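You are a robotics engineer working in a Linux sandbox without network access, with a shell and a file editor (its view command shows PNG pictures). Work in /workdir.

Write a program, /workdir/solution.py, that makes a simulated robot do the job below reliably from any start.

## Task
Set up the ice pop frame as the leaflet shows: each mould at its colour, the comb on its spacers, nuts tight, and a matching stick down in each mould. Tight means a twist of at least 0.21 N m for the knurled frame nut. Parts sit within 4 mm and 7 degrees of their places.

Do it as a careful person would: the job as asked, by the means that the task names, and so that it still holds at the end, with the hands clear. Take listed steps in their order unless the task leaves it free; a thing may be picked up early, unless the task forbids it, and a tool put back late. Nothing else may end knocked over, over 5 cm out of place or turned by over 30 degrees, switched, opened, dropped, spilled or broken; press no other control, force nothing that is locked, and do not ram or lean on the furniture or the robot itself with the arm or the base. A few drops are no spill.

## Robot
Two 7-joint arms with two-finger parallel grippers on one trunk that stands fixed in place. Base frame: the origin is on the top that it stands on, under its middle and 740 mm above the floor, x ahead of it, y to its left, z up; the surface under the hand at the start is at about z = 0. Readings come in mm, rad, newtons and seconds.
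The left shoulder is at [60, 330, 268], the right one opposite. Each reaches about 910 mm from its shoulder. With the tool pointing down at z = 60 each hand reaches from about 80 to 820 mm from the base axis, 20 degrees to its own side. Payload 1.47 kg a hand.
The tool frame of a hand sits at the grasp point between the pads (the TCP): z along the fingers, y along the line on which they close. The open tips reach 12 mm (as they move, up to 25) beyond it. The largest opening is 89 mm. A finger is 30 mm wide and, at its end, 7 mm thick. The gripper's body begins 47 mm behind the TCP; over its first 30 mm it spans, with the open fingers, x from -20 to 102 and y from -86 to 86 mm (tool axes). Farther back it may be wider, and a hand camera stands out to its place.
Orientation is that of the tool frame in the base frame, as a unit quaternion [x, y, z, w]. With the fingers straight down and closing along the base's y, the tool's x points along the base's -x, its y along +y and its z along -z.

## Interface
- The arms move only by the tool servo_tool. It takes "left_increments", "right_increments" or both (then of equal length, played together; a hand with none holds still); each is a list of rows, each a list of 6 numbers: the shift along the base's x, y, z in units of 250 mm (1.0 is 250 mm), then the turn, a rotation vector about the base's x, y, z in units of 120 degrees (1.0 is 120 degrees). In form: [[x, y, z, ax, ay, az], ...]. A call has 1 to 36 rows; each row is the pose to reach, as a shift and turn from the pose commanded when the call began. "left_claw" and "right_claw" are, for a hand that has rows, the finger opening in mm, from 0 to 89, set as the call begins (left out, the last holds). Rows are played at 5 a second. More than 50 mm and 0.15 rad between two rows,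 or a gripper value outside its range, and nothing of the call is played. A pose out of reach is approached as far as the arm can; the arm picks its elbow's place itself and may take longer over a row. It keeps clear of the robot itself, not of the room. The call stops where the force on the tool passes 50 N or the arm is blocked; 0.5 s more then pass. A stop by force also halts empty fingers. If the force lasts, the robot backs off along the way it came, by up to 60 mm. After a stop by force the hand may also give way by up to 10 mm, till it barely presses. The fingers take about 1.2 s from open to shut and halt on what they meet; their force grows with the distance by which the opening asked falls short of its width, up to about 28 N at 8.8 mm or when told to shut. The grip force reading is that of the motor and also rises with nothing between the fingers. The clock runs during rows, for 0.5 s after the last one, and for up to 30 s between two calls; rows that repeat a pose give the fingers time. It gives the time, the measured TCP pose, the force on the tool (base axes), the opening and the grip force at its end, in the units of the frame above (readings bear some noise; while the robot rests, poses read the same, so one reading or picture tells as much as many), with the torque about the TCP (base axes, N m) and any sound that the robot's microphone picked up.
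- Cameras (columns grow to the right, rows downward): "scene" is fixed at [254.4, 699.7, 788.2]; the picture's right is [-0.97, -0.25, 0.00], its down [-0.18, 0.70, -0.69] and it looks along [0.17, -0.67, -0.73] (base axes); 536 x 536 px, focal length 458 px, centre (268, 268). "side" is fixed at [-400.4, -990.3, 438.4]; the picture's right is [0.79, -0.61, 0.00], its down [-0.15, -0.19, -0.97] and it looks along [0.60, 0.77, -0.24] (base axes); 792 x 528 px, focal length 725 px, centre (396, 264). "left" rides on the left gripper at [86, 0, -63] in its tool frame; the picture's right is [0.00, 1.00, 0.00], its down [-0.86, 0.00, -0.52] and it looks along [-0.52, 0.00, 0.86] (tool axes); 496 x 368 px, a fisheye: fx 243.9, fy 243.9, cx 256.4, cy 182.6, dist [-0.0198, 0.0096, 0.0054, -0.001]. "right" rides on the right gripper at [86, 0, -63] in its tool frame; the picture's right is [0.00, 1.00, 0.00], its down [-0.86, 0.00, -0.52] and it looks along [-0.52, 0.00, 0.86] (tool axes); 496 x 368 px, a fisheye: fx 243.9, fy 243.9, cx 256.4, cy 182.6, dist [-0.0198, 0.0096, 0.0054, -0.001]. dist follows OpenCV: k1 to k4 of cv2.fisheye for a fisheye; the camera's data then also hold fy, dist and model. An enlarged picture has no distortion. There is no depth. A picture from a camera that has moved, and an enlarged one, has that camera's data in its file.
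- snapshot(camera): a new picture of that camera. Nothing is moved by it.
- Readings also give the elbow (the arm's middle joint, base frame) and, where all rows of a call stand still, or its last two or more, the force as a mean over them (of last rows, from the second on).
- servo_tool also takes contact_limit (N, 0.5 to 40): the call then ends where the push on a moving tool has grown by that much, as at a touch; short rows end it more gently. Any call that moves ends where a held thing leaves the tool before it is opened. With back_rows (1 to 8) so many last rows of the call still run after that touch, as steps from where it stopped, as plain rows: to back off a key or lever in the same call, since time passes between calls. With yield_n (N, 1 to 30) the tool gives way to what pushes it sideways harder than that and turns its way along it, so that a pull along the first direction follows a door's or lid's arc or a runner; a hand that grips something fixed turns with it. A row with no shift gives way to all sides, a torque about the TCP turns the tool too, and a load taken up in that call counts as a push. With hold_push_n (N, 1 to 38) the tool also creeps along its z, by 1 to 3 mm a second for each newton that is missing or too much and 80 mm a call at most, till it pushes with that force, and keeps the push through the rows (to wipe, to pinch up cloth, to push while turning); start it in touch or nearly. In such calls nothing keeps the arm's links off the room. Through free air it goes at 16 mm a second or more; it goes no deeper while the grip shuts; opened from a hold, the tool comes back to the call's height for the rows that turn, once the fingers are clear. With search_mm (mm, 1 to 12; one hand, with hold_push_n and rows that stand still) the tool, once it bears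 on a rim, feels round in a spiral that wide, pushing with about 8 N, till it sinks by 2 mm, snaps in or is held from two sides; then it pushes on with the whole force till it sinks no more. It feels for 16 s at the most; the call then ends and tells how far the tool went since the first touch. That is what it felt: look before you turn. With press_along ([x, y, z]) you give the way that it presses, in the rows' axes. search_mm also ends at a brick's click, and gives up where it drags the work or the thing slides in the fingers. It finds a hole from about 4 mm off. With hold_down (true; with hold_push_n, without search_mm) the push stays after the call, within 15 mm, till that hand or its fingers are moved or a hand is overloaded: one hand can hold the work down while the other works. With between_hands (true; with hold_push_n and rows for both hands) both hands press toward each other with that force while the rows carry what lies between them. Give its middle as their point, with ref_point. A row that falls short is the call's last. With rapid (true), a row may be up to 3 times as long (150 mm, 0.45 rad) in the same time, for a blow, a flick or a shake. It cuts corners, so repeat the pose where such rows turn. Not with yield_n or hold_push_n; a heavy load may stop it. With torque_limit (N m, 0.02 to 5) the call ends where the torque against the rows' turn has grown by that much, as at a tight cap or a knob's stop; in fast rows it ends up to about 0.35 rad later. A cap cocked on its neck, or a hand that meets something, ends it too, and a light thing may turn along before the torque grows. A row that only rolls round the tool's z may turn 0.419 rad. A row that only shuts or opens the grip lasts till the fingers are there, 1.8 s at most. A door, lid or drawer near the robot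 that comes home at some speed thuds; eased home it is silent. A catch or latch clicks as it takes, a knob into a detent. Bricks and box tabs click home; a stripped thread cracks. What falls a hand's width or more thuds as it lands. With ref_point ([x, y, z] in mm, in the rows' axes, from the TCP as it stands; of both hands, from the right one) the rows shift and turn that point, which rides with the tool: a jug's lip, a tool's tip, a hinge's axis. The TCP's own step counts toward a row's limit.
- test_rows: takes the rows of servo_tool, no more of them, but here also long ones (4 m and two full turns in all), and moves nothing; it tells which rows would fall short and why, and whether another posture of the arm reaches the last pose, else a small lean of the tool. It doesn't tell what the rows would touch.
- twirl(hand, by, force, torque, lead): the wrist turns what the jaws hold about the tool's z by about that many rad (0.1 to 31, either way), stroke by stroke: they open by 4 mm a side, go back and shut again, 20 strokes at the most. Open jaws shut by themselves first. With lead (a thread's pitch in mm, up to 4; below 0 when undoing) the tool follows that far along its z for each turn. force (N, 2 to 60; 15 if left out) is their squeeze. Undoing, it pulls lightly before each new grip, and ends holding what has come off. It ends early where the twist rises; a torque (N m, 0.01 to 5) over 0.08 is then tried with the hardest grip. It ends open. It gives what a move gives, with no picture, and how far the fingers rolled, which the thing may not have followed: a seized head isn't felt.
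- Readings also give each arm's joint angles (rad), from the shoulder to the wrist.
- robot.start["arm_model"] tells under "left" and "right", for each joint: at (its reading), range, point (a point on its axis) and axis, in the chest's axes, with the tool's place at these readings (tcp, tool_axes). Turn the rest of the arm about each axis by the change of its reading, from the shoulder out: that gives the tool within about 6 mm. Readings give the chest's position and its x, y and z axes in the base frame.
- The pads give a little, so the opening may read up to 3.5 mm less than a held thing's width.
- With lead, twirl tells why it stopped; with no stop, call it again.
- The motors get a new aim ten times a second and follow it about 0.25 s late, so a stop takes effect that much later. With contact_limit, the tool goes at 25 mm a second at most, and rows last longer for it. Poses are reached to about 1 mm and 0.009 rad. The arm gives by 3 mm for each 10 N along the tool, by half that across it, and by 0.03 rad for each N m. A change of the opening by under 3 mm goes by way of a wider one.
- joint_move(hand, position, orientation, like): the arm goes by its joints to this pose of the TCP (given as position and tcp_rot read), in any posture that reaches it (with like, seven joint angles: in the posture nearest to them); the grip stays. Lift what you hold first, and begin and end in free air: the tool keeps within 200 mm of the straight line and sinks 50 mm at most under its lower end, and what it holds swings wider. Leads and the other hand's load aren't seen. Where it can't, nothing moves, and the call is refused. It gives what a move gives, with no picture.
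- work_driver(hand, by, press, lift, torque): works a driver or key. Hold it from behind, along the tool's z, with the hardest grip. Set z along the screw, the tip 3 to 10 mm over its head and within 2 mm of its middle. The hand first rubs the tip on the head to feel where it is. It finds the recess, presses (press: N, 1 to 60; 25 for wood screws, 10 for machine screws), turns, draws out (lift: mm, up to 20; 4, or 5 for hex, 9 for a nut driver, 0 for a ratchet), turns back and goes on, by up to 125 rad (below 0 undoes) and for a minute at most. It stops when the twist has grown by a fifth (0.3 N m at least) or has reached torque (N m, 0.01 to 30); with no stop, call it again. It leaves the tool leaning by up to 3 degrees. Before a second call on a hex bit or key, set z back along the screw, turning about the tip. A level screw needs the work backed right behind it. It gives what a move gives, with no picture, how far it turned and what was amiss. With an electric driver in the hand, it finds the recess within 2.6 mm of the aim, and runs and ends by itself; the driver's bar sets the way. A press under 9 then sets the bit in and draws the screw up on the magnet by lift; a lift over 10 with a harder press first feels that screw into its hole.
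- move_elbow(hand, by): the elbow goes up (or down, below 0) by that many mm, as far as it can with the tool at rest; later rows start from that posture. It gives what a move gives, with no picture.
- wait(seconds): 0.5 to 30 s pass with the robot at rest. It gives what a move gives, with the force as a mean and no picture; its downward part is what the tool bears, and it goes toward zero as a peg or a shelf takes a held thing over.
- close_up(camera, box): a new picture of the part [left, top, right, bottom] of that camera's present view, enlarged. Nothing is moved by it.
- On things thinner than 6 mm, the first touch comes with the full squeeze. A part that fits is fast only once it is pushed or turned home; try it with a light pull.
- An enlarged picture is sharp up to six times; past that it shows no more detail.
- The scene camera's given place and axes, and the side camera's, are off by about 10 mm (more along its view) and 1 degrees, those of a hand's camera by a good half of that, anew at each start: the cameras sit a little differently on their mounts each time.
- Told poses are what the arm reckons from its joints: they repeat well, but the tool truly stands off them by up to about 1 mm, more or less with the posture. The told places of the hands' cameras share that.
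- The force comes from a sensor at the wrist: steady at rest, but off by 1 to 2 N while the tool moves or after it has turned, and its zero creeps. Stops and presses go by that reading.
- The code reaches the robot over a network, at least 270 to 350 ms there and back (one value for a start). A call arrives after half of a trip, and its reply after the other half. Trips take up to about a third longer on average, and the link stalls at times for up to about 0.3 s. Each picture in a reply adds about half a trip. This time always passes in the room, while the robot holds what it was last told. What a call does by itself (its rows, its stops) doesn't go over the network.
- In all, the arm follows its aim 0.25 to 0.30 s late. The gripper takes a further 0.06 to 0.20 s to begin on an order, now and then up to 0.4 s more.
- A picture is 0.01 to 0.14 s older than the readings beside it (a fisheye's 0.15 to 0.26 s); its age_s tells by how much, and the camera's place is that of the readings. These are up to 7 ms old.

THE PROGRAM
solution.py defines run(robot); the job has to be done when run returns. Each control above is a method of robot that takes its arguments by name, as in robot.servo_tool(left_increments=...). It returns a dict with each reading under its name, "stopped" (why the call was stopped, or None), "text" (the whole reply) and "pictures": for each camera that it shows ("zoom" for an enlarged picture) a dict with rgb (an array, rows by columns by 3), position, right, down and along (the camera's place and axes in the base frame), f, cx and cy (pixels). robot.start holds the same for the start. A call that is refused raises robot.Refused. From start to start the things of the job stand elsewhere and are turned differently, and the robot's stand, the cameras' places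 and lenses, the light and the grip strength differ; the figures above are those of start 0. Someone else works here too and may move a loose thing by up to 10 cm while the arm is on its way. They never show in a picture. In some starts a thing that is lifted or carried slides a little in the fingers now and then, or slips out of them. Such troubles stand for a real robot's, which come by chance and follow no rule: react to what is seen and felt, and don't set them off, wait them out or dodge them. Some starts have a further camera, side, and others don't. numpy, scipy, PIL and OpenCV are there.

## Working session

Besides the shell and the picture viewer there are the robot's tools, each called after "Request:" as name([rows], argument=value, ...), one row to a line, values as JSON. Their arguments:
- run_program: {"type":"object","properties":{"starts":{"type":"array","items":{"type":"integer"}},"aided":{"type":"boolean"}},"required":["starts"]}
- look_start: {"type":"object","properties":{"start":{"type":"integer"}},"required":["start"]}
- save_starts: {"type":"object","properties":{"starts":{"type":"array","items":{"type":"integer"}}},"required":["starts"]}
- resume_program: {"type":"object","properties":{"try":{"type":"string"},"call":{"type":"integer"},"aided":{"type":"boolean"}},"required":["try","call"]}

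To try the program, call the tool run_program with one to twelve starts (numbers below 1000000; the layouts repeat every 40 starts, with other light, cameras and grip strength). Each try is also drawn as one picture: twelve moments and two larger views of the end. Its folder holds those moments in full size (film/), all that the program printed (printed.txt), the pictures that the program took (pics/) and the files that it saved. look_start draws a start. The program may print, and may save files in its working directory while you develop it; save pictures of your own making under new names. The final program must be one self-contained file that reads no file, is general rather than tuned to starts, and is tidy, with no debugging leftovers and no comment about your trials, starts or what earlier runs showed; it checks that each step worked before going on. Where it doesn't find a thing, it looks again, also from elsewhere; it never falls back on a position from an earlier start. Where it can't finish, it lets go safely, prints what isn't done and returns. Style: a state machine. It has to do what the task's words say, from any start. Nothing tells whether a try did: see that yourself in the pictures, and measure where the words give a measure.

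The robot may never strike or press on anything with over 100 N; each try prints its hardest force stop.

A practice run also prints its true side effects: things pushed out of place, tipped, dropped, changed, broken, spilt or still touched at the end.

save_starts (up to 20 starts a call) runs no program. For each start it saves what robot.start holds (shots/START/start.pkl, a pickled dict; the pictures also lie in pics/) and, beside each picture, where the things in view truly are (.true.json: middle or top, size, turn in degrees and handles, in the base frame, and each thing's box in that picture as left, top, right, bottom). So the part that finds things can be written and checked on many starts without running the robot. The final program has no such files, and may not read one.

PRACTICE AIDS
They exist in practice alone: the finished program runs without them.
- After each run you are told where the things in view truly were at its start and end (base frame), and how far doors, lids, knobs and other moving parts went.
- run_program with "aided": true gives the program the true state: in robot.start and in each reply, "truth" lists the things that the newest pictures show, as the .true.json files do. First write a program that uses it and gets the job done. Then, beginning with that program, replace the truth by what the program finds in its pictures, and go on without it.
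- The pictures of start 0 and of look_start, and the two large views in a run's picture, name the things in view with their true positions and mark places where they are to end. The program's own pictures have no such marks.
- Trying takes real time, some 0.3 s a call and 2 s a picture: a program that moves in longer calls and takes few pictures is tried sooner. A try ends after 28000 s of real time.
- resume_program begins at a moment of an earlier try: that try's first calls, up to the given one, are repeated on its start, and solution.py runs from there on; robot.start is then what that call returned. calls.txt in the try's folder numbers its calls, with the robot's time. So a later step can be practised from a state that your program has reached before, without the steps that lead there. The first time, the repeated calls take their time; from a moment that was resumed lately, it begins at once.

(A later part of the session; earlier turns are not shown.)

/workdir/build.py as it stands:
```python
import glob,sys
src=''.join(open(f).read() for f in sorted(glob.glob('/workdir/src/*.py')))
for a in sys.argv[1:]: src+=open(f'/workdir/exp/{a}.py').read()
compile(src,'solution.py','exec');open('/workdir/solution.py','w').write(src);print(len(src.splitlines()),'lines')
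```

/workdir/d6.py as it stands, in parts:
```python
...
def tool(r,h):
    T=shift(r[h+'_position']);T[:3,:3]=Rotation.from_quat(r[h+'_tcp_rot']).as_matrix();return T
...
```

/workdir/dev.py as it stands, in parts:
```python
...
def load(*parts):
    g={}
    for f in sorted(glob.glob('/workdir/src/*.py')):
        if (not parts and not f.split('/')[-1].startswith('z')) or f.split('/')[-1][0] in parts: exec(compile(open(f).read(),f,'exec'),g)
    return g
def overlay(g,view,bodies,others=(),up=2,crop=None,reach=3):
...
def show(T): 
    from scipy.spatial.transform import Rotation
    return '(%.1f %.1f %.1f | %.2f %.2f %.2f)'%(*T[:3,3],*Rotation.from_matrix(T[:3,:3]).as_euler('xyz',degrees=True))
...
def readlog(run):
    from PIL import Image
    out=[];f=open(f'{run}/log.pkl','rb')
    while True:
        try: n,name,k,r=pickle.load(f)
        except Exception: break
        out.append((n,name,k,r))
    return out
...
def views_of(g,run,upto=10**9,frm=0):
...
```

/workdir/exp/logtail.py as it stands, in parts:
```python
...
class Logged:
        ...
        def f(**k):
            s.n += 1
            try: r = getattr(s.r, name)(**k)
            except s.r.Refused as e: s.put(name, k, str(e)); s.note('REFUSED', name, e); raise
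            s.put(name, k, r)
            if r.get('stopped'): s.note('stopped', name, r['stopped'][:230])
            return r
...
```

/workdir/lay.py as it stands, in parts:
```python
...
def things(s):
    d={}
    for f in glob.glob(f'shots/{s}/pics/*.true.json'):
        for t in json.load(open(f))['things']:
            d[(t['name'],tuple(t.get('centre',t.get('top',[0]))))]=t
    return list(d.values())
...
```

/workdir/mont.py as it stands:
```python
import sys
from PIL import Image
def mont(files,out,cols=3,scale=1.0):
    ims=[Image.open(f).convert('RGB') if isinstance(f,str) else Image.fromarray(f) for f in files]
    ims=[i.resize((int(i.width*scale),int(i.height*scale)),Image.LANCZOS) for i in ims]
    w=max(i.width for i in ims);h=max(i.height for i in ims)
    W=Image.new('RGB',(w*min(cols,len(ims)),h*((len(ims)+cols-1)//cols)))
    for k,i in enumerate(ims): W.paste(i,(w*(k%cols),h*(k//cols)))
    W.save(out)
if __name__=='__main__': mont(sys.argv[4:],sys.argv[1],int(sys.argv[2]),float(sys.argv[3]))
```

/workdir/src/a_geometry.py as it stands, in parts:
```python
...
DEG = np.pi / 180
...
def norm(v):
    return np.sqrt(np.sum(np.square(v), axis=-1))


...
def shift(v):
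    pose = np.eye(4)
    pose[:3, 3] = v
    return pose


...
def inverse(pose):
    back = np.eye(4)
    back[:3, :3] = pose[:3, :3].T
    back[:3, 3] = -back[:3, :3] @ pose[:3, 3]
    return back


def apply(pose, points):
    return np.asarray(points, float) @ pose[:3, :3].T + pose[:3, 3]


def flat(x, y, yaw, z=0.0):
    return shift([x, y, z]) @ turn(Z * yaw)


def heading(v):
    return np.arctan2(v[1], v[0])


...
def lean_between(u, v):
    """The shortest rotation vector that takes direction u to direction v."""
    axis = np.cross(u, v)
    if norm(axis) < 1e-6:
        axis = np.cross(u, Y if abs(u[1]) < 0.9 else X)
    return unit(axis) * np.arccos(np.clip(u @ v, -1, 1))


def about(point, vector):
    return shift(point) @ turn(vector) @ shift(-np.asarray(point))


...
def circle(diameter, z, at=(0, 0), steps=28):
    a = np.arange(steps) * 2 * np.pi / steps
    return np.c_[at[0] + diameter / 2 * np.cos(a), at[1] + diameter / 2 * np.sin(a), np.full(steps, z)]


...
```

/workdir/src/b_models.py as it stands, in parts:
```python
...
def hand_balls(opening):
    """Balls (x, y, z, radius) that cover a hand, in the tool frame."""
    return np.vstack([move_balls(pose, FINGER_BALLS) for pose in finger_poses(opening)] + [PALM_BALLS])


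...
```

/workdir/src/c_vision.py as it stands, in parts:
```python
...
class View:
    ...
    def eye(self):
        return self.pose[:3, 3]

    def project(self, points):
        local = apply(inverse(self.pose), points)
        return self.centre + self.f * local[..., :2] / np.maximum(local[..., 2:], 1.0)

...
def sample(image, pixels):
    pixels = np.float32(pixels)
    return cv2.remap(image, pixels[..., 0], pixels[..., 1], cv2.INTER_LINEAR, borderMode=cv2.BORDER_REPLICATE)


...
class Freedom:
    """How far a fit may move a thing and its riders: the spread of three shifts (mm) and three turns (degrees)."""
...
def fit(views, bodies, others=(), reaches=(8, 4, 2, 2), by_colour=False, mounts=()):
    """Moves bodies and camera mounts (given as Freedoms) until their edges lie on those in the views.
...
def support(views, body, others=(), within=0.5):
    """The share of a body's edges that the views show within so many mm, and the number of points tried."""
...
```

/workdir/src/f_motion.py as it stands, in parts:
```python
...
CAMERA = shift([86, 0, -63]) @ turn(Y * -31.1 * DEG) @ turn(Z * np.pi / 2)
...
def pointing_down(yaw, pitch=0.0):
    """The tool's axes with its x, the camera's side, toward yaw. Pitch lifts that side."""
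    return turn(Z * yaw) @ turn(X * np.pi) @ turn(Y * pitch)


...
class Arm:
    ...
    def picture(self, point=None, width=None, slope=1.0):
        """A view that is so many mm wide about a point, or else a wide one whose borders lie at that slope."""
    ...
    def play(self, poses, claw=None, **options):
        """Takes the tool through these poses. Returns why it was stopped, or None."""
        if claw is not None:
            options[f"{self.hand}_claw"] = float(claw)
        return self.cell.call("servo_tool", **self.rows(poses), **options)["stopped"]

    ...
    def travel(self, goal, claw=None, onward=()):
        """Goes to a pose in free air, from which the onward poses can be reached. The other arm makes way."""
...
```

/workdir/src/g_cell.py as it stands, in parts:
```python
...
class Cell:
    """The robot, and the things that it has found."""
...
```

```bash
cd /workdir && cat > d11.py <<'EOF'
from dev import *
import sys
from scipy.spatial.transform import Rotation as R
L=readlog(sys.argv[1]);cur={};h='left';C=None
for n,name,k,r in L:
    prev=dict(cur)
    if isinstance(r,dict): cur.update(r)
    if C is None or (name=='joint_move' and k['hand']==h): C=[np.array(cur[h+'_position']),R.from_quat(cur[h+'_tcp_rot'])];print(n,'reset')
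    if name=='servo_tool' and h+'_increments' in k:
        row=np.array(k[h+'_increments'][-1]);C=[C[0]+row[:3]*250,R.from_rotvec(row[3:]*2*np.pi/3)*C[1]]
        if 60<n<145: print(n,'move %5.1f %5.1f'%(np.linalg.norm(row[:3])*250,np.linalg.norm(row[3:])*120),'cum',np.round(cur[h+'_position']-C[0],1),np.round((R.from_quat(cur[h+'_tcp_rot'])*C[1].inv()).as_rotvec()*57.3,1),'CL' if 'contact_limit' in k else '')
print(L[-1][3]['text'])
EOF
python3 d11.py runs/013_start0
```

```text
0 reset
65 move 648.6  35.3 cum [-0.2 -0.5 -0.1] [-0.   0.1  0. ] 
68 move  40.1   0.4 cum [0.1 0.2 0. ] [-0.   0.1  0.1] CL
69 move   0.0   0.0 cum [0.1 0.2 0.4] [-0.   0.1  0.1] 
70 move  20.0   0.0 cum [-0.5  0.6 -1. ] [-0.   0.1  0.1] 
74 move 225.8  69.4 cum [-0.3 -0.3 -0.5] [ 0.1 -0.2 -0.1] 
77 move  11.0   0.6 cum [-0.  -0.  -0.1] [-0.2 -0.2 -0.1] 
78 move  76.9   0.3 cum [-0.4 -0.1  0.6] [ 0.  -0.1 -0.2] CL
79 move   0.0   0.0 cum [-0.3 -0.1 -0.7] [ 0.  -0.1 -0.2] 
80 move  40.0   0.0 cum [-0.2  0.3 -0.3] [ 0.  -0.3 -0.2] 
83 move 171.6  12.2 cum [ 0.  -0.1 -0.3] [0.1 0.  0.1] 
86 move  40.1   0.6 cum [-0.3  0.  -0.1] [0.1 0.2 0.1] CL
87 move   0.0   0.0 cum [-0.3  0.   0.1] [-0.   0.3 -0. ] 
88 move  35.0   0.0 cum [-0.  -0.4 -0.7] [0.1 0.2 0.1] 
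90 move 379.5  12.0 cum [-0.1 -1.2 -0.2] [-0.  -0.2  0.1] 
93 move  11.7   0.7 cum [-0.2  0.3 -0.2] [-0.2  0.2 -0.2] 
94 move  76.5   0.5 cum [ 0.3  0.1 -0.3] [0.3 0.1 0.1] CL
95 move   0.0   0.0 cum [ 0.3  0.1 -0.3] [0.3 0.1 0.1] 
96 move  40.0   0.0 cum [-0.1 -0.1  0.4] [0.  0.  0.1] 
99 move 525.4  98.5 cum [-0.3 -0.3 -0.5] [ 0.   0.2 -0.2] 
102 move  39.1   1.3 cum [-0.3 -0.1 -0.6] [0.1 0.3 0.1] CL
103 move   0.0   0.0 cum [-0.2 -0.1 -0.3] [0.2 0.2 0.1] 
104 move  20.0   0.0 cum [-0.3  0.   0. ] [0.2 0.2 0.1] 
106 move 348.1  80.3 cum [-0.6 -0.4  0. ] [-0.1  0.1 -0.2] 
109 move  10.7   0.5 cum [-0.3 -0.8 -0.2] [-0.1  0.1  0. ] 
110 move  76.3   0.3 cum [-0.3  0.  -0.5] [ 0.   0.2 -0.1] CL
111 move   0.0   0.0 cum [-0.3  0.  -0.5] [ 0.   0.2 -0.1] 
112 move  40.0   0.0 cum [-0.  -0.3 -0. ] [-0.1  0.2 -0.1] 
115 move 184.6  12.3 cum [-1.  -0.  -0.1] [-0.2 -0.1 -0.2] 
118 move  39.9   0.4 cum [-0.  -0.3 -0.3] [-0.2  0.   0. ] CL
119 move   0.0   0.0 cum [-0.2 -0.3 -0.2] [-0.2  0.   0. ] 
120 move  35.0   0.0 cum [-0.3 -0.2 -0.2] [-0.2 -0.1  0. ] 
122 move 331.0  12.0 cum [ 0.1 -0.9  0. ] [-0.1 -0.  -0. ] 
125 move  10.3   1.0 cum [-0.4 -0.5 -0.1] [-0.1  0.1 -0.2] 
126 move  76.3   0.2 cum [0.2 0.3 0.2] [0.  0.2 0.1] CL
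127 move   0.0   0.0 cum [ 0.1 -0.6 -0.8] [0.  0.2 0.1] 
128 move  40.0   0.0 cum [-0.2 -0.1 -0.3] [-0.1  0.1  0.1] 
131 move 638.4  38.6 cum [-0.4  0.1 -0. ] [-0.  -0.2 -0.1] 
134 move  52.1   0.5 cum [-1.  -0.4 -0.6] [-0.   0.   0.1] CL
135 move   0.0   0.0 cum [-1.  -0.1 -0.2] [-0.1 -0.   0.2] 
136 move  20.0   0.0 cum [-0.4 -0.2 -0.7] [-0.1 -0.   0.2] 
138 move 381.5 152.7 cum [-0.2 -0.5 -0.7] [-0.2 -0.1 -0.1] 
141 move  15.0   0.5 cum [-0.3 -0.1 -0. ] [-0.2 -0.2 -0.1] 
142 move   7.1   0.1 cum [ 0.2 -0.3  0.9] [-0.4 -0.2 -0.3] CL
143 move   0.0   0.0 cum [ 0.4 -0.4  0.9] [-0.1 -0.1  0.1] 
144 move  51.5   0.0 cum [-0.1 -0.2  0.2] [-0.2 -0.1  0.2] 
t: 337.7
left_position: [205.4, -84.2, 48.3]
left_tcp_rot: [0.727, -0.686, 0.001, 0.001]
left_wrist_force: [0.1, -1.0, 1.9]
left_moment: [0.09, -0.03, 0.0]
left_gripper_width: 0.0
left_gripper_force: 20.3
left_joint angles: [0.733, 0.246, 0.489, 2.36, -0.211, 0.571, -0.126]
left_elbow: [130.0, 234.0, 541.0]
right_position: [334.2, -805.1, 386.4]
right_tcp_rot: [0.992, -0.127, 0.001, 0.0]
right_wrist_force: [0.0, 0.2, 0.5]
right_moment: [-0.03, 0.03, 0.0]
right_gripper_width: 70.0
right_gripper_force: 0.0
right_joint angles: [-0.562, 0.351, -0.665, 1.204, 0.216, 1.653, -0.923]
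right_elbow: [160.9, -432.0, 528.9]
left joints allow a turn about the tool's z of: [3.491, -3.316]
chest position: [-0.0, 0.2, 267.8]
chest axes: [[1.0, 0.0, 0.0], [0.0, 1.0, 0.0], [0.0, 0.0, 1.0]]
stopped in row 1 (left hand): the held thing left the tool; the commanded pose is now the measured one
```

```bash
cd /workdir && cat >> dev.py <<'EOF'
def states(run):
    out=[];f=open(f'{run}/states.pkl','rb')
    while True:
        try: out.append(pickle.load(f))
        except Exception: return out
def restore(g,c,st):
    K={k.shape:k for k,_,_ in g['PARTS']};c.things=[]
    for name,col,pose,rest,seat in st[2]:
        sh=g[name]
        if sh in K: b=g['Part'](K[sh],col,pose);b.at_rest=rest;b.seat=seat or None
        else: b=g['Body'](sh,pose,col)
        if name=='TABLE': c.table=b
        else: c.things.append(b)
        if name=='FRAME': c.frame=b
    for a,m in zip(c.arms,st[3]): a.mount.pose=m
    return None if st[4] is None else c.things[st[4]]
def at(g,run,n,before=False,frm=None):
    S=states(run);st=[s for s in S if s[0]>=n];st=st[0] if st and not before else [s for s in S if s[0]<n][-1]
    c,V=views_of(g,run,n,n if frm is None else frm);p=restore(g,c,st);return c,V,p
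EOF
cat > ov.py <<'EOF'
from dev import *
import sys
g=load();run=sys.argv[1];ims=[]
for a in sys.argv[3:]:
    n=int(a.rstrip('br'));c,V,p=at(g,run,n,'b' in a)
    ims.append(overlay(g,V[0],[] if 'r' in a else c.things+[b for b in V[0].robot_bodies if b.shape is g['FINGER']],c.things))
mont(ims,'v/a.png',int(2/float(sys.argv[2])),float(sys.argv[2]))
EOF
python3 ov.py runs/013_start0 0.9 76 124 188 140
```

```text
(no output)
```

View /workdir/v/a.png

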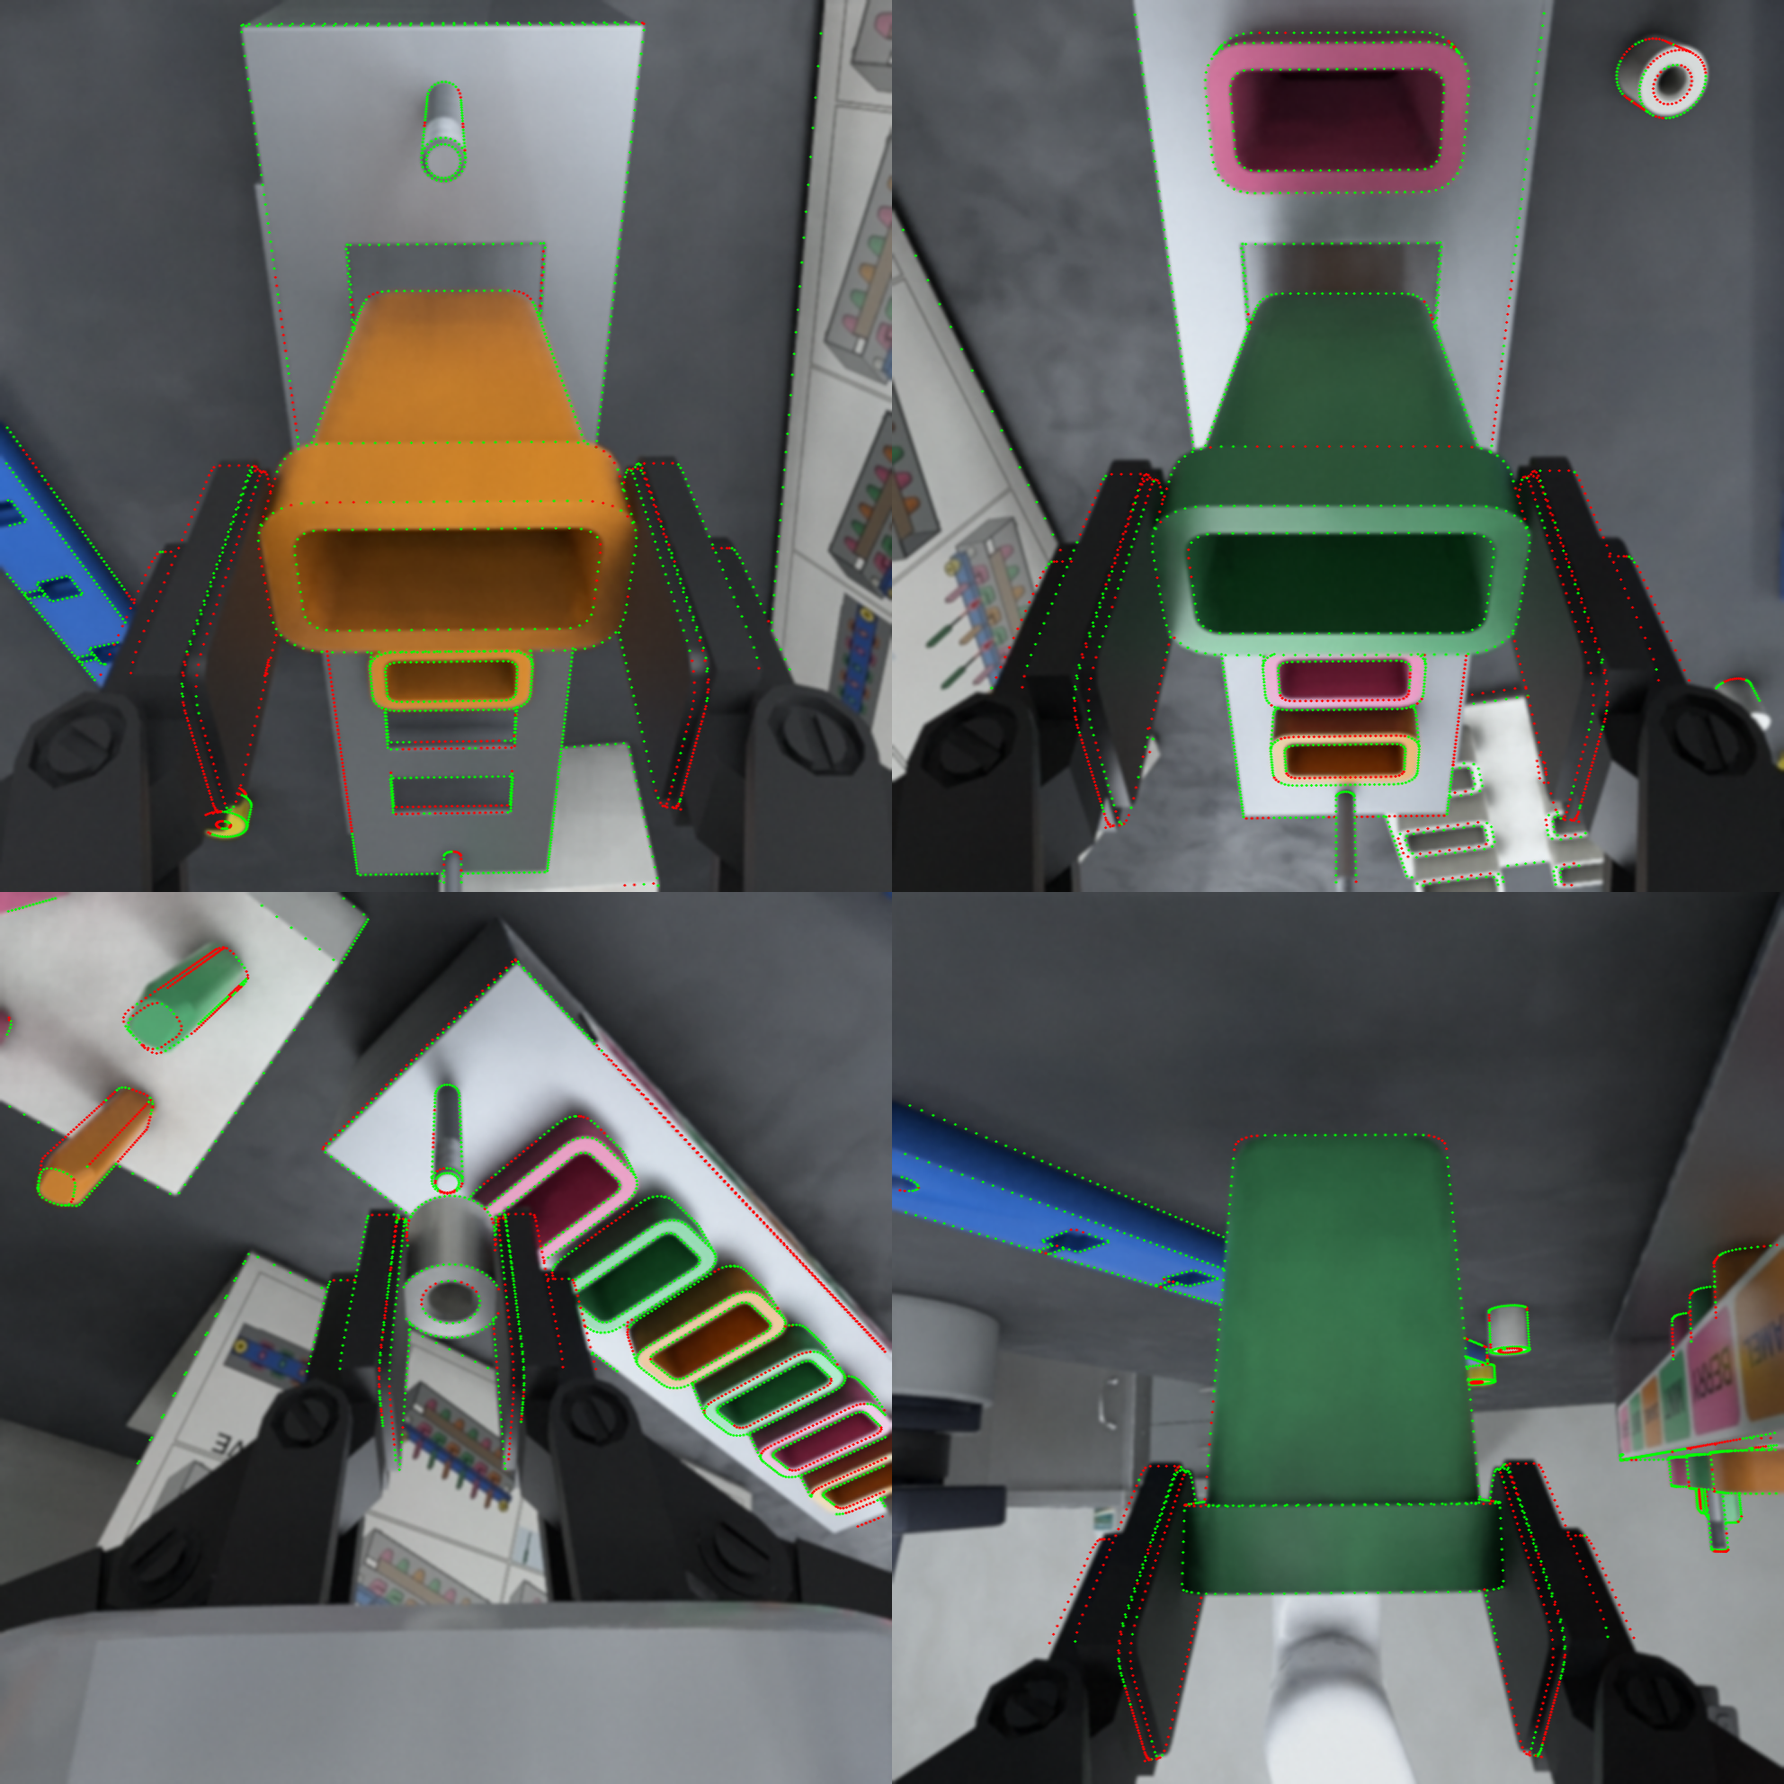

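```bash
cd /workdir && cat > d12.py <<'EOF'
from dev import *
import sys
g=load();globals().update(g);run=sys.argv[1]
S=states(run);c,V=views_of(g,run);restore(g,c,S[0]);print([show(a.mount.pose) for a in c.arms])
for v in V[9:]:
    st=[s for s in S if s[0]>=v.n]
    if not st: break
    p=restore(g,c,st[0])
    if st[0][1] not in('survey','aim','check'): continue
    F=c.frame;sh,n=support([v],F,c.things,.8)
    if n<150: continue
    fit([v],[Freedom(F,(4,4,4,0,0,2),riders=c.riders)],c.things,(6,3,2,2));a=show(F.pose);s1=support([v],F,c.things,.3)[0]
    fit([v],[Freedom(F,(4,4,4,2,2,2),axes=v.tool,riders=c.riders)],c.things,(3,2,2))
    print(v.n,st[0][1],v.arm.hand,a,'%.2f'%s1,'| tilt in tool',np.round((v.tool[:3,:3].T@lean_between(Z,F.pose[:3,2]))/DEG,2)[:2],'%.2f'%support([v],F,c.things,.3)[0],n,'yaw %.0f'%(heading(v.tool[:3,0])/DEG))
EOF
python3 d12.py runs/013_start0;python3 d12.py runs/013_start1
```

```text
['(0.3 2.4 -7.6 | 0.05 0.45 0.30)', '(-1.1 0.3 15.6 | 1.02 0.18 0.00)']
30 survey left (397.3 -80.4 -0.0 | -0.00 0.00 -101.93) 0.80 | tilt in tool [ 0.06 -0.62] 0.79 1003 yaw -180
33 survey left (397.3 -80.0 -0.3 | -0.00 0.00 -101.90) 0.80 | tilt in tool [ 0.24 -0.27] 0.80 999 yaw -150
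36 survey left (396.8 -79.8 -0.3 | -0.00 0.00 -102.05) 0.84 | tilt in tool [-0.81 -0.86] 0.90 1159 yaw -60
41 survey right (397.1 -79.8 -0.4 | -0.00 0.00 -101.98) 0.83 | tilt in tool [-0.72 -1.21] 0.83 1148 yaw -30
44 survey right (396.7 -80.3 -0.0 | -0.00 0.00 -101.91) 0.75 | tilt in tool [ 1.22 -1.  ] 0.79 1265 yaw 30
47 survey right (397.8 -80.8 -1.0 | -0.00 0.00 -101.97) 0.90 | tilt in tool [ 0.09 -0.08] 0.89 995 yaw 120
58 aim right (397.1 -80.4 -0.4 | -0.00 0.00 -101.83) 0.80 | tilt in tool [0.28 0.22] 0.82 347 yaw 78
63 check right (397.2 -80.0 -0.7 | -0.00 0.00 -101.94) 0.74 | tilt in tool [ 0.1  -0.41] 0.77 344 yaw 78
76 aim left (397.1 -80.3 -0.4 | -0.00 0.00 -101.88) 0.77 | tilt in tool [0.02 0.05] 0.78 731 yaw 78
81 check left (396.6 -80.0 -0.6 | -0.00 0.00 -101.91) 0.78 | tilt in tool [ 0.08 -0.17] 0.84 413 yaw 78
92 aim left (397.1 -79.8 -0.2 | -0.00 0.00 -101.85) 0.81 | tilt in tool [0.89 0.21] 0.78 274 yaw 78
97 check left (397.0 -80.0 -0.4 | -0.00 0.00 -101.87) 0.90 | tilt in tool [0.25 0.15] 0.95 291 yaw 78
108 aim left (397.8 -80.5 -0.4 | -0.00 0.00 -101.88) 0.91 | tilt in tool [0.02 0.19] 0.90 335 yaw -102
113 check left (397.3 -80.3 -0.9 | -0.00 0.00 -101.83) 0.92 | tilt in tool [-0.16 -0.39] 0.91 233 yaw -102
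124 aim left (397.3 -80.7 -0.8 | -0.00 -0.00 -101.91) 0.89 | tilt in tool [0.09 0.15] 0.88 334 yaw -102
140 aim left (396.2 -82.9 -0.3 | -0.00 -0.00 -101.49) 0.85 | tilt in tool [-0.32  0.2 ] 0.83 255 yaw 59
156 aim left (396.9 -80.8 -0.3 | -0.00 0.00 -101.92) 0.78 | tilt in tool [0.35 0.12] 0.79 350 yaw 78
172 aim left (397.4 -79.9 0.0 | -0.00 0.00 -101.84) 0.63 | tilt in tool [-0.21  0.15] 0.62 309 yaw -12
177 check left (396.9 -79.8 -0.3 | -0.00 -0.00 -101.97) 0.87 | tilt in tool [ 0.1  -0.03] 0.86 217 yaw -12
188 aim left (397.2 -80.4 -1.2 | -0.00 -0.00 -101.81) 0.58 | tilt in tool [ 0.16 -0.06] 0.63 423 yaw -147
193 check left (397.2 -80.8 -0.8 | -0.00 -0.00 -101.80) 0.81 | tilt in tool [ 0.03 -0.21] 0.84 245 yaw -147
['(0.5 1.2 -9.6 | 0.21 -0.18 -0.37)', '(-0.3 2.6 0.6 | 0.61 0.00 0.47)']
30 survey left (371.6 37.8 -1.1 | -0.00 0.00 -81.01) 0.82 | tilt in tool [ 0.27 -0.28] 0.84 1295 yaw 30
33 survey left (371.4 38.0 -0.0 | -0.00 0.00 -80.97) 0.77 | tilt in tool [-0.87 -1.09] 0.78 1216 yaw -30
36 survey left (371.8 38.4 -0.2 | 0.00 0.00 -81.19) 0.81 | tilt in tool [-0.05 -0.24] 0.82 1058 yaw -120
41 survey right (372.1 37.6 -0.1 | 0.00 0.00 -81.14) 0.87 | tilt in tool [ 0.03 -0.04] 0.87 904 yaw 180
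44 survey right (372.1 38.0 -0.1 | 0.00 0.00 -81.10) 0.75 | tilt in tool [-0.01 -0.04] 0.75 1183 yaw 120
47 survey right (371.8 38.2 -0.3 | 0.00 0.00 -81.02) 0.86 | tilt in tool [ 0.67 -0.58] 0.90 1144 yaw 60
60 aim left (371.9 37.4 -0.6 | -0.00 0.00 -81.06) 0.98 | tilt in tool [-0.47 -0.31] 0.98 277 yaw -81
65 check left (371.7 37.2 -0.8 | -0.00 0.00 -81.07) 0.69 | tilt in tool [ 0.21 -0.31] 0.73 289 yaw -81
76 aim left (371.8 37.8 -0.6 | -0.00 0.00 -81.04) 0.88 | tilt in tool [ 0.3  -0.01] 0.90 465 yaw -82
```

```bash
cd /workdir && cat > d13.py <<'EOF'
from dev import *
from lay import things
g=load();globals().update(g)
for s in range(40):
    T=things(s);f=[t for t in T if 'frame' in t['name']][0];cb=[t for t in T if 'comb' in t['name']][0]
    F=flat(*f['centre'][:2],f['yaw']*DEG);C=flat(*cb['centre'][:2],cb['yaw']*DEG)
    P=apply(inverse(F)@C,[[x,0,0] for x in (-170,-120,-60,0,60,120,170)]);d=norm(np.maximum(np.abs(P[:,:2])-[186,46],0))
    if d[3]<80: print(s,np.int32(d),'along %.0f'%P[3,0],np.int32(cb['centre'][:2]))
print(np.round(hand_balls(43)[22:25]))
EOF
python3 d13.py; python3 - <<'EOF'
from PIL import Image
im=Image.open('/workdir/runs/003_start0/pics/001_zoom.png');print(im.size)
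import glob
print(glob.glob('/workdir/runs/00[4-7]*/pics/*zoom.png')[:60])
EOF
```

```text
1 [ 43  53  64  76  87  99 108] along 18 [252   1]
5 [88 80 71 62 52 43 35] along 7 [236 202]
7 [49 52 57 62 68 73 77] along 30 [250  20]
11 [45 45 46 48 49 50 50] along 5 [254  59]
12 [72 72 72 72 72 72 72] along -4 [260 -36]
14 [83 80 75 71 67 63 59] along 11 [126 -23]
15 [77 75 73 71 69 67 65] along -7 [158 -76]
16 [71 44 48 54 59 64 68] along 76 [ 254 -106]
19 [82 76 69 61 54 47 41] along 3 [224 -18]
22 [75 76 77 78 79 80 81] along -11 [170 -62]
23 [60 59 57 55 52 50 64] along 57 [278 -95]
29 [ 50  55  60  65  70  84 118] along 104 [292  68]
30 [118 106  91  76  62  47  42] along 45 [248   7]
31 [83 78 73 68 62 57 56] along 35 [171  -6]
33 [47 47 47 47 47 47 49] along 30 [202 195]
35 [ 43  52  63  73  83  94 103] along 7 [224 -55]
36 [80 78 76 74 72 70 70] along 33 [306 211]
37 [57 55 53 51 49 46 45] along 9 [217 -74]
[[  0.  28. -23.  13.]
 [  0.  42. -32.   9.]
 [  0.  54. -45.  10.]]
(792, 528)
['/workdir/runs/007_start0/pics/011_zoom.png', '/workdir/runs/007_start0/pics/075_zoom.png', '/workdir/runs/007_start0/pics/004_zoom.png', '/workdir/runs/007_start0/pics/044_zoom.png', '/workdir/runs/007_start0/pics/022_zoom.png', '/workdir/runs/007_start0/pics/018_zoom.png', '/workdir/runs/007_start0/pics/029_zoom.png', '/workdir/runs/007_start0/pics/009_zoom.png', '/workdir/runs/007_start0/pics/056_zoom.png', '/workdir/runs/007_start0/pics/014_zoom.png', '/workdir/runs/007_start0/pics/074_zoom.png', '/workdir/runs/007_start0/pics/053_zoom.png', '/workdir/runs/007_start0/pics/032_zoom.png', '/workdir/runs/007_start0/pics/048_zoom.png', '/workdir/runs/007_start0/pics/046_zoom.png', '/workdir/runs/007_start0/pics/006_zoom.png', '/workdir/runs/007_start0/pics/058_zoom.png', '/workdir/runs/007_start0/pics/010_zoom.png',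 '/workdir/runs/007_start0/pics/013_zoom.png', '/workdir/runs/007_start0/pics/017_zoom.png', '/workdir/runs/007_start0/pics/034_zoom.png', '/workdir/runs/004_start0/pics/011_zoom.png', '/workdir/runs/004_start0/pics/004_zoom.png', '/workdir/runs/004_start0/pics/008_zoom.png', '/workdir/runs/004_start0/pics/005_zoom.png', '/workdir/runs/004_start0/pics/018_zoom.png', '/workdir/runs/004_start0/pics/007_zoom.png', '/workdir/runs/004_start0/pics/015_zoom.png', '/workdir/runs/005_start0/pics/070_zoom.png', '/workdir/runs/005_start0/pics/022_zoom.png', '/workdir/runs/005_start0/pics/050_zoom.png', '/workdir/runs/005_start0/pics/073_zoom.png', '/workdir/runs/005_start0/pics/067_zoom.png', '/workdir/runs/005_start0/pics/061_zoom.png', '/workdir/runs/005_start0/pics/045_zoom.png', '/workdir/runs/005_start0/pics/040_zoom.png', '/workdir/runs/005_start0/pics/029_zoom.png', '/workdir/runs/005_start0/pics/037_zoom.png', '/workdir/runs/005_start0/pics/064_zoom.png', '/workdir/runs/005_start0/pics/056_zoom.png', '/workdir/runs/005_start0/pics/027_zoom.png', '/workdir/runs/005_start0/pics/042_zoom.png', '/workdir/runs/005_start0/pics/053_zoom.png', '/workdir/runs/005_start0/pics/032_zoom.png', '/workdir/runs/005_start0/pics/048_zoom.png', '/workdir/runs/005_start0/pics/058_zoom.png', '/workdir/runs/005_start0/pics/024_zoom.png', '/workdir/runs/005_start0/pics/034_zoom.png', '/workdir/runs/005_start0/pics/019_zoom.png']
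```

```bash
cd /workdir && cat > exp/handshape.py <<'EOF'
def run(robot):
    robot=Logged(robot);c=Cell(robot);L,R=c.arms
    goal=shift([380,60,330])@pointing_down(-np.pi/2+np.pi)
    L.travel(goal,43)
    cam=np.eye(4);cam[:3,:3]=np.column_stack([-X,Z,Y]);cam[:3,3]=[380,-200,370]
    for d in (0,15,30):
        t=about(np.array([380,60,370.]),X*-d*DEG)@cam@inverse(CAMERA)
        try: R.travel(t);print('ok',d);break
        except Trouble as e: print(e)
    for w in (89,70,43,25,0):
        L.play([L.pose],claw=w);R.picture(np.array([380,60,365.]),200)
EOF
python3 build.py logtail handshape
```

```text
1810 lines
```

Request:
run_program(starts=[0])

```text
start 0: the program ran to its end; ended at 25 s after 16 calls; force stops 0; side effects: none; picture: runs/014_start0/film.png
truly, at the start (base frame, mm): ice pop frame middle [396.0, -80.0, 65.0], turned -102.0 degrees; orange pop mould middle [505.0, 233.0, 42.0], turned 9.0 degrees; pink pop mould middle [317.0, 175.0, 50.0], turned -90.0 degrees; green pop mould middle [283.0, 400.0, 13.0], turned -83.0 degrees; orange pop mould middle [317.0, 235.0, 50.0], turned -90.0 degrees; green pop mould middle [403.0, 175.0, 50.0], turned -90.0 degrees; pink pop mould middle [587.0, 281.0, 42.0], turned 158.0 degrees; orange pop stick middle [356.0, -421.0, 62.0], turned -96.0 degrees; pink pop stick middle [421.0, -380.0, 62.0], turned -96.0 degrees; green pop stick middle [416.0, -428.0, 62.0], turned -96.0 degrees; orange pop stick middle [427.0, -332.0, 62.0], turned -96.0 degrees; green pop stick middle [367.0, -326.0, 62.0], turned -96.0 degrees; pink pop stick middle [362.0, -374.0, 62.0], turned -96.0 degrees; stick comb middle [203.0, -82.0, 6.0], turned -86.0 degrees; spacer middle [230.0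, 174.0, 11.0], turned -50.0 degrees; spacer middle [274.0, -171.0, 11.0], turned -34.0 degrees
truly, at the end (base frame, mm): ice pop frame middle [396.0, -80.0, 65.0], turned -102.0 degrees; orange pop mould middle [505.0, 233.0, 42.0], turned 9.0 degrees; pink pop mould middle [317.0, 175.0, 50.0], turned -90.0 degrees; green pop mould middle [283.0, 400.0, 13.0], turned -83.0 degrees; orange pop mould middle [317.0, 235.0, 50.0], turned -90.0 degrees; green pop mould middle [403.0, 175.0, 50.0], turned -90.0 degrees; pink pop mould middle [587.0, 281.0, 42.0], turned 158.0 degrees; orange pop stick middle [356.0, -421.0, 62.0], turned -96.0 degrees; pink pop stick middle [421.0, -380.0, 62.0], turned -96.0 degrees; green pop stick middle [416.0, -428.0, 62.0], turned -96.0 degrees; orange pop stick middle [427.0, -332.0, 62.0], turned -96.0 degrees; green pop stick middle [367.0, -326.0, 62.0], turned -96.0 degrees; pink pop stick middle [362.0, -374.0, 62.0], turned -96.0 degrees; stick comb middle [203.0, -82.0, 6.0], turned -86.0 degrees; spacer middle [230.0, 174.0, 11.0], turned -50.0 degrees; spacer middle [274.0, -171.0, 11.0], turned -34.0 degrees
ok 0
```

```bash
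cd /workdir && cat > d14.py <<'EOF'
from dev import *
g=load();globals().update(g)
c,V=views_of(g,'runs/014_start0');st=states('runs/013_start0')[0]
for a,m in zip(c.arms,st[3]): a.mount.pose=m
T=c.arms[0].pose;ims=[]
for v,w in zip(V,(89,70,43,25,0)):
    if w in(89,0): continue
    S=3.6;yy,zz=np.meshgrid((np.arange(640)-320)/S,(np.arange(560))/S-120)
    im=np.uint8(np.clip(sample(v.rgb,v.project(apply(T,np.dstack([0*yy,yy,zz]))))*1.8,0,255)).copy()
    for y in range(-80,81,20): cv2.line(im,(int(320+y*S),0),(int(320+y*S),560),(0,0,255),1)
    for z in range(-100,21,20): cv2.line(im,(0,int((z+120)*S)),(640,int((z+120)*S)),(0,0,255),1);cv2.putText(im,str(z),(0,int((z+120)*S)),0,.5,(255,255,0))
    for b in hand_balls(w):
        if abs(b[0])<20: cv2.circle(im,(int(320+b[1]*S),int((b[2]+120)*S)),int(b[3]*S),(255,0,0),1)
    ims.append(im)
mont(ims,'v/a.png',3)
EOF
python3 d14.py
```

```text
(no output)
```

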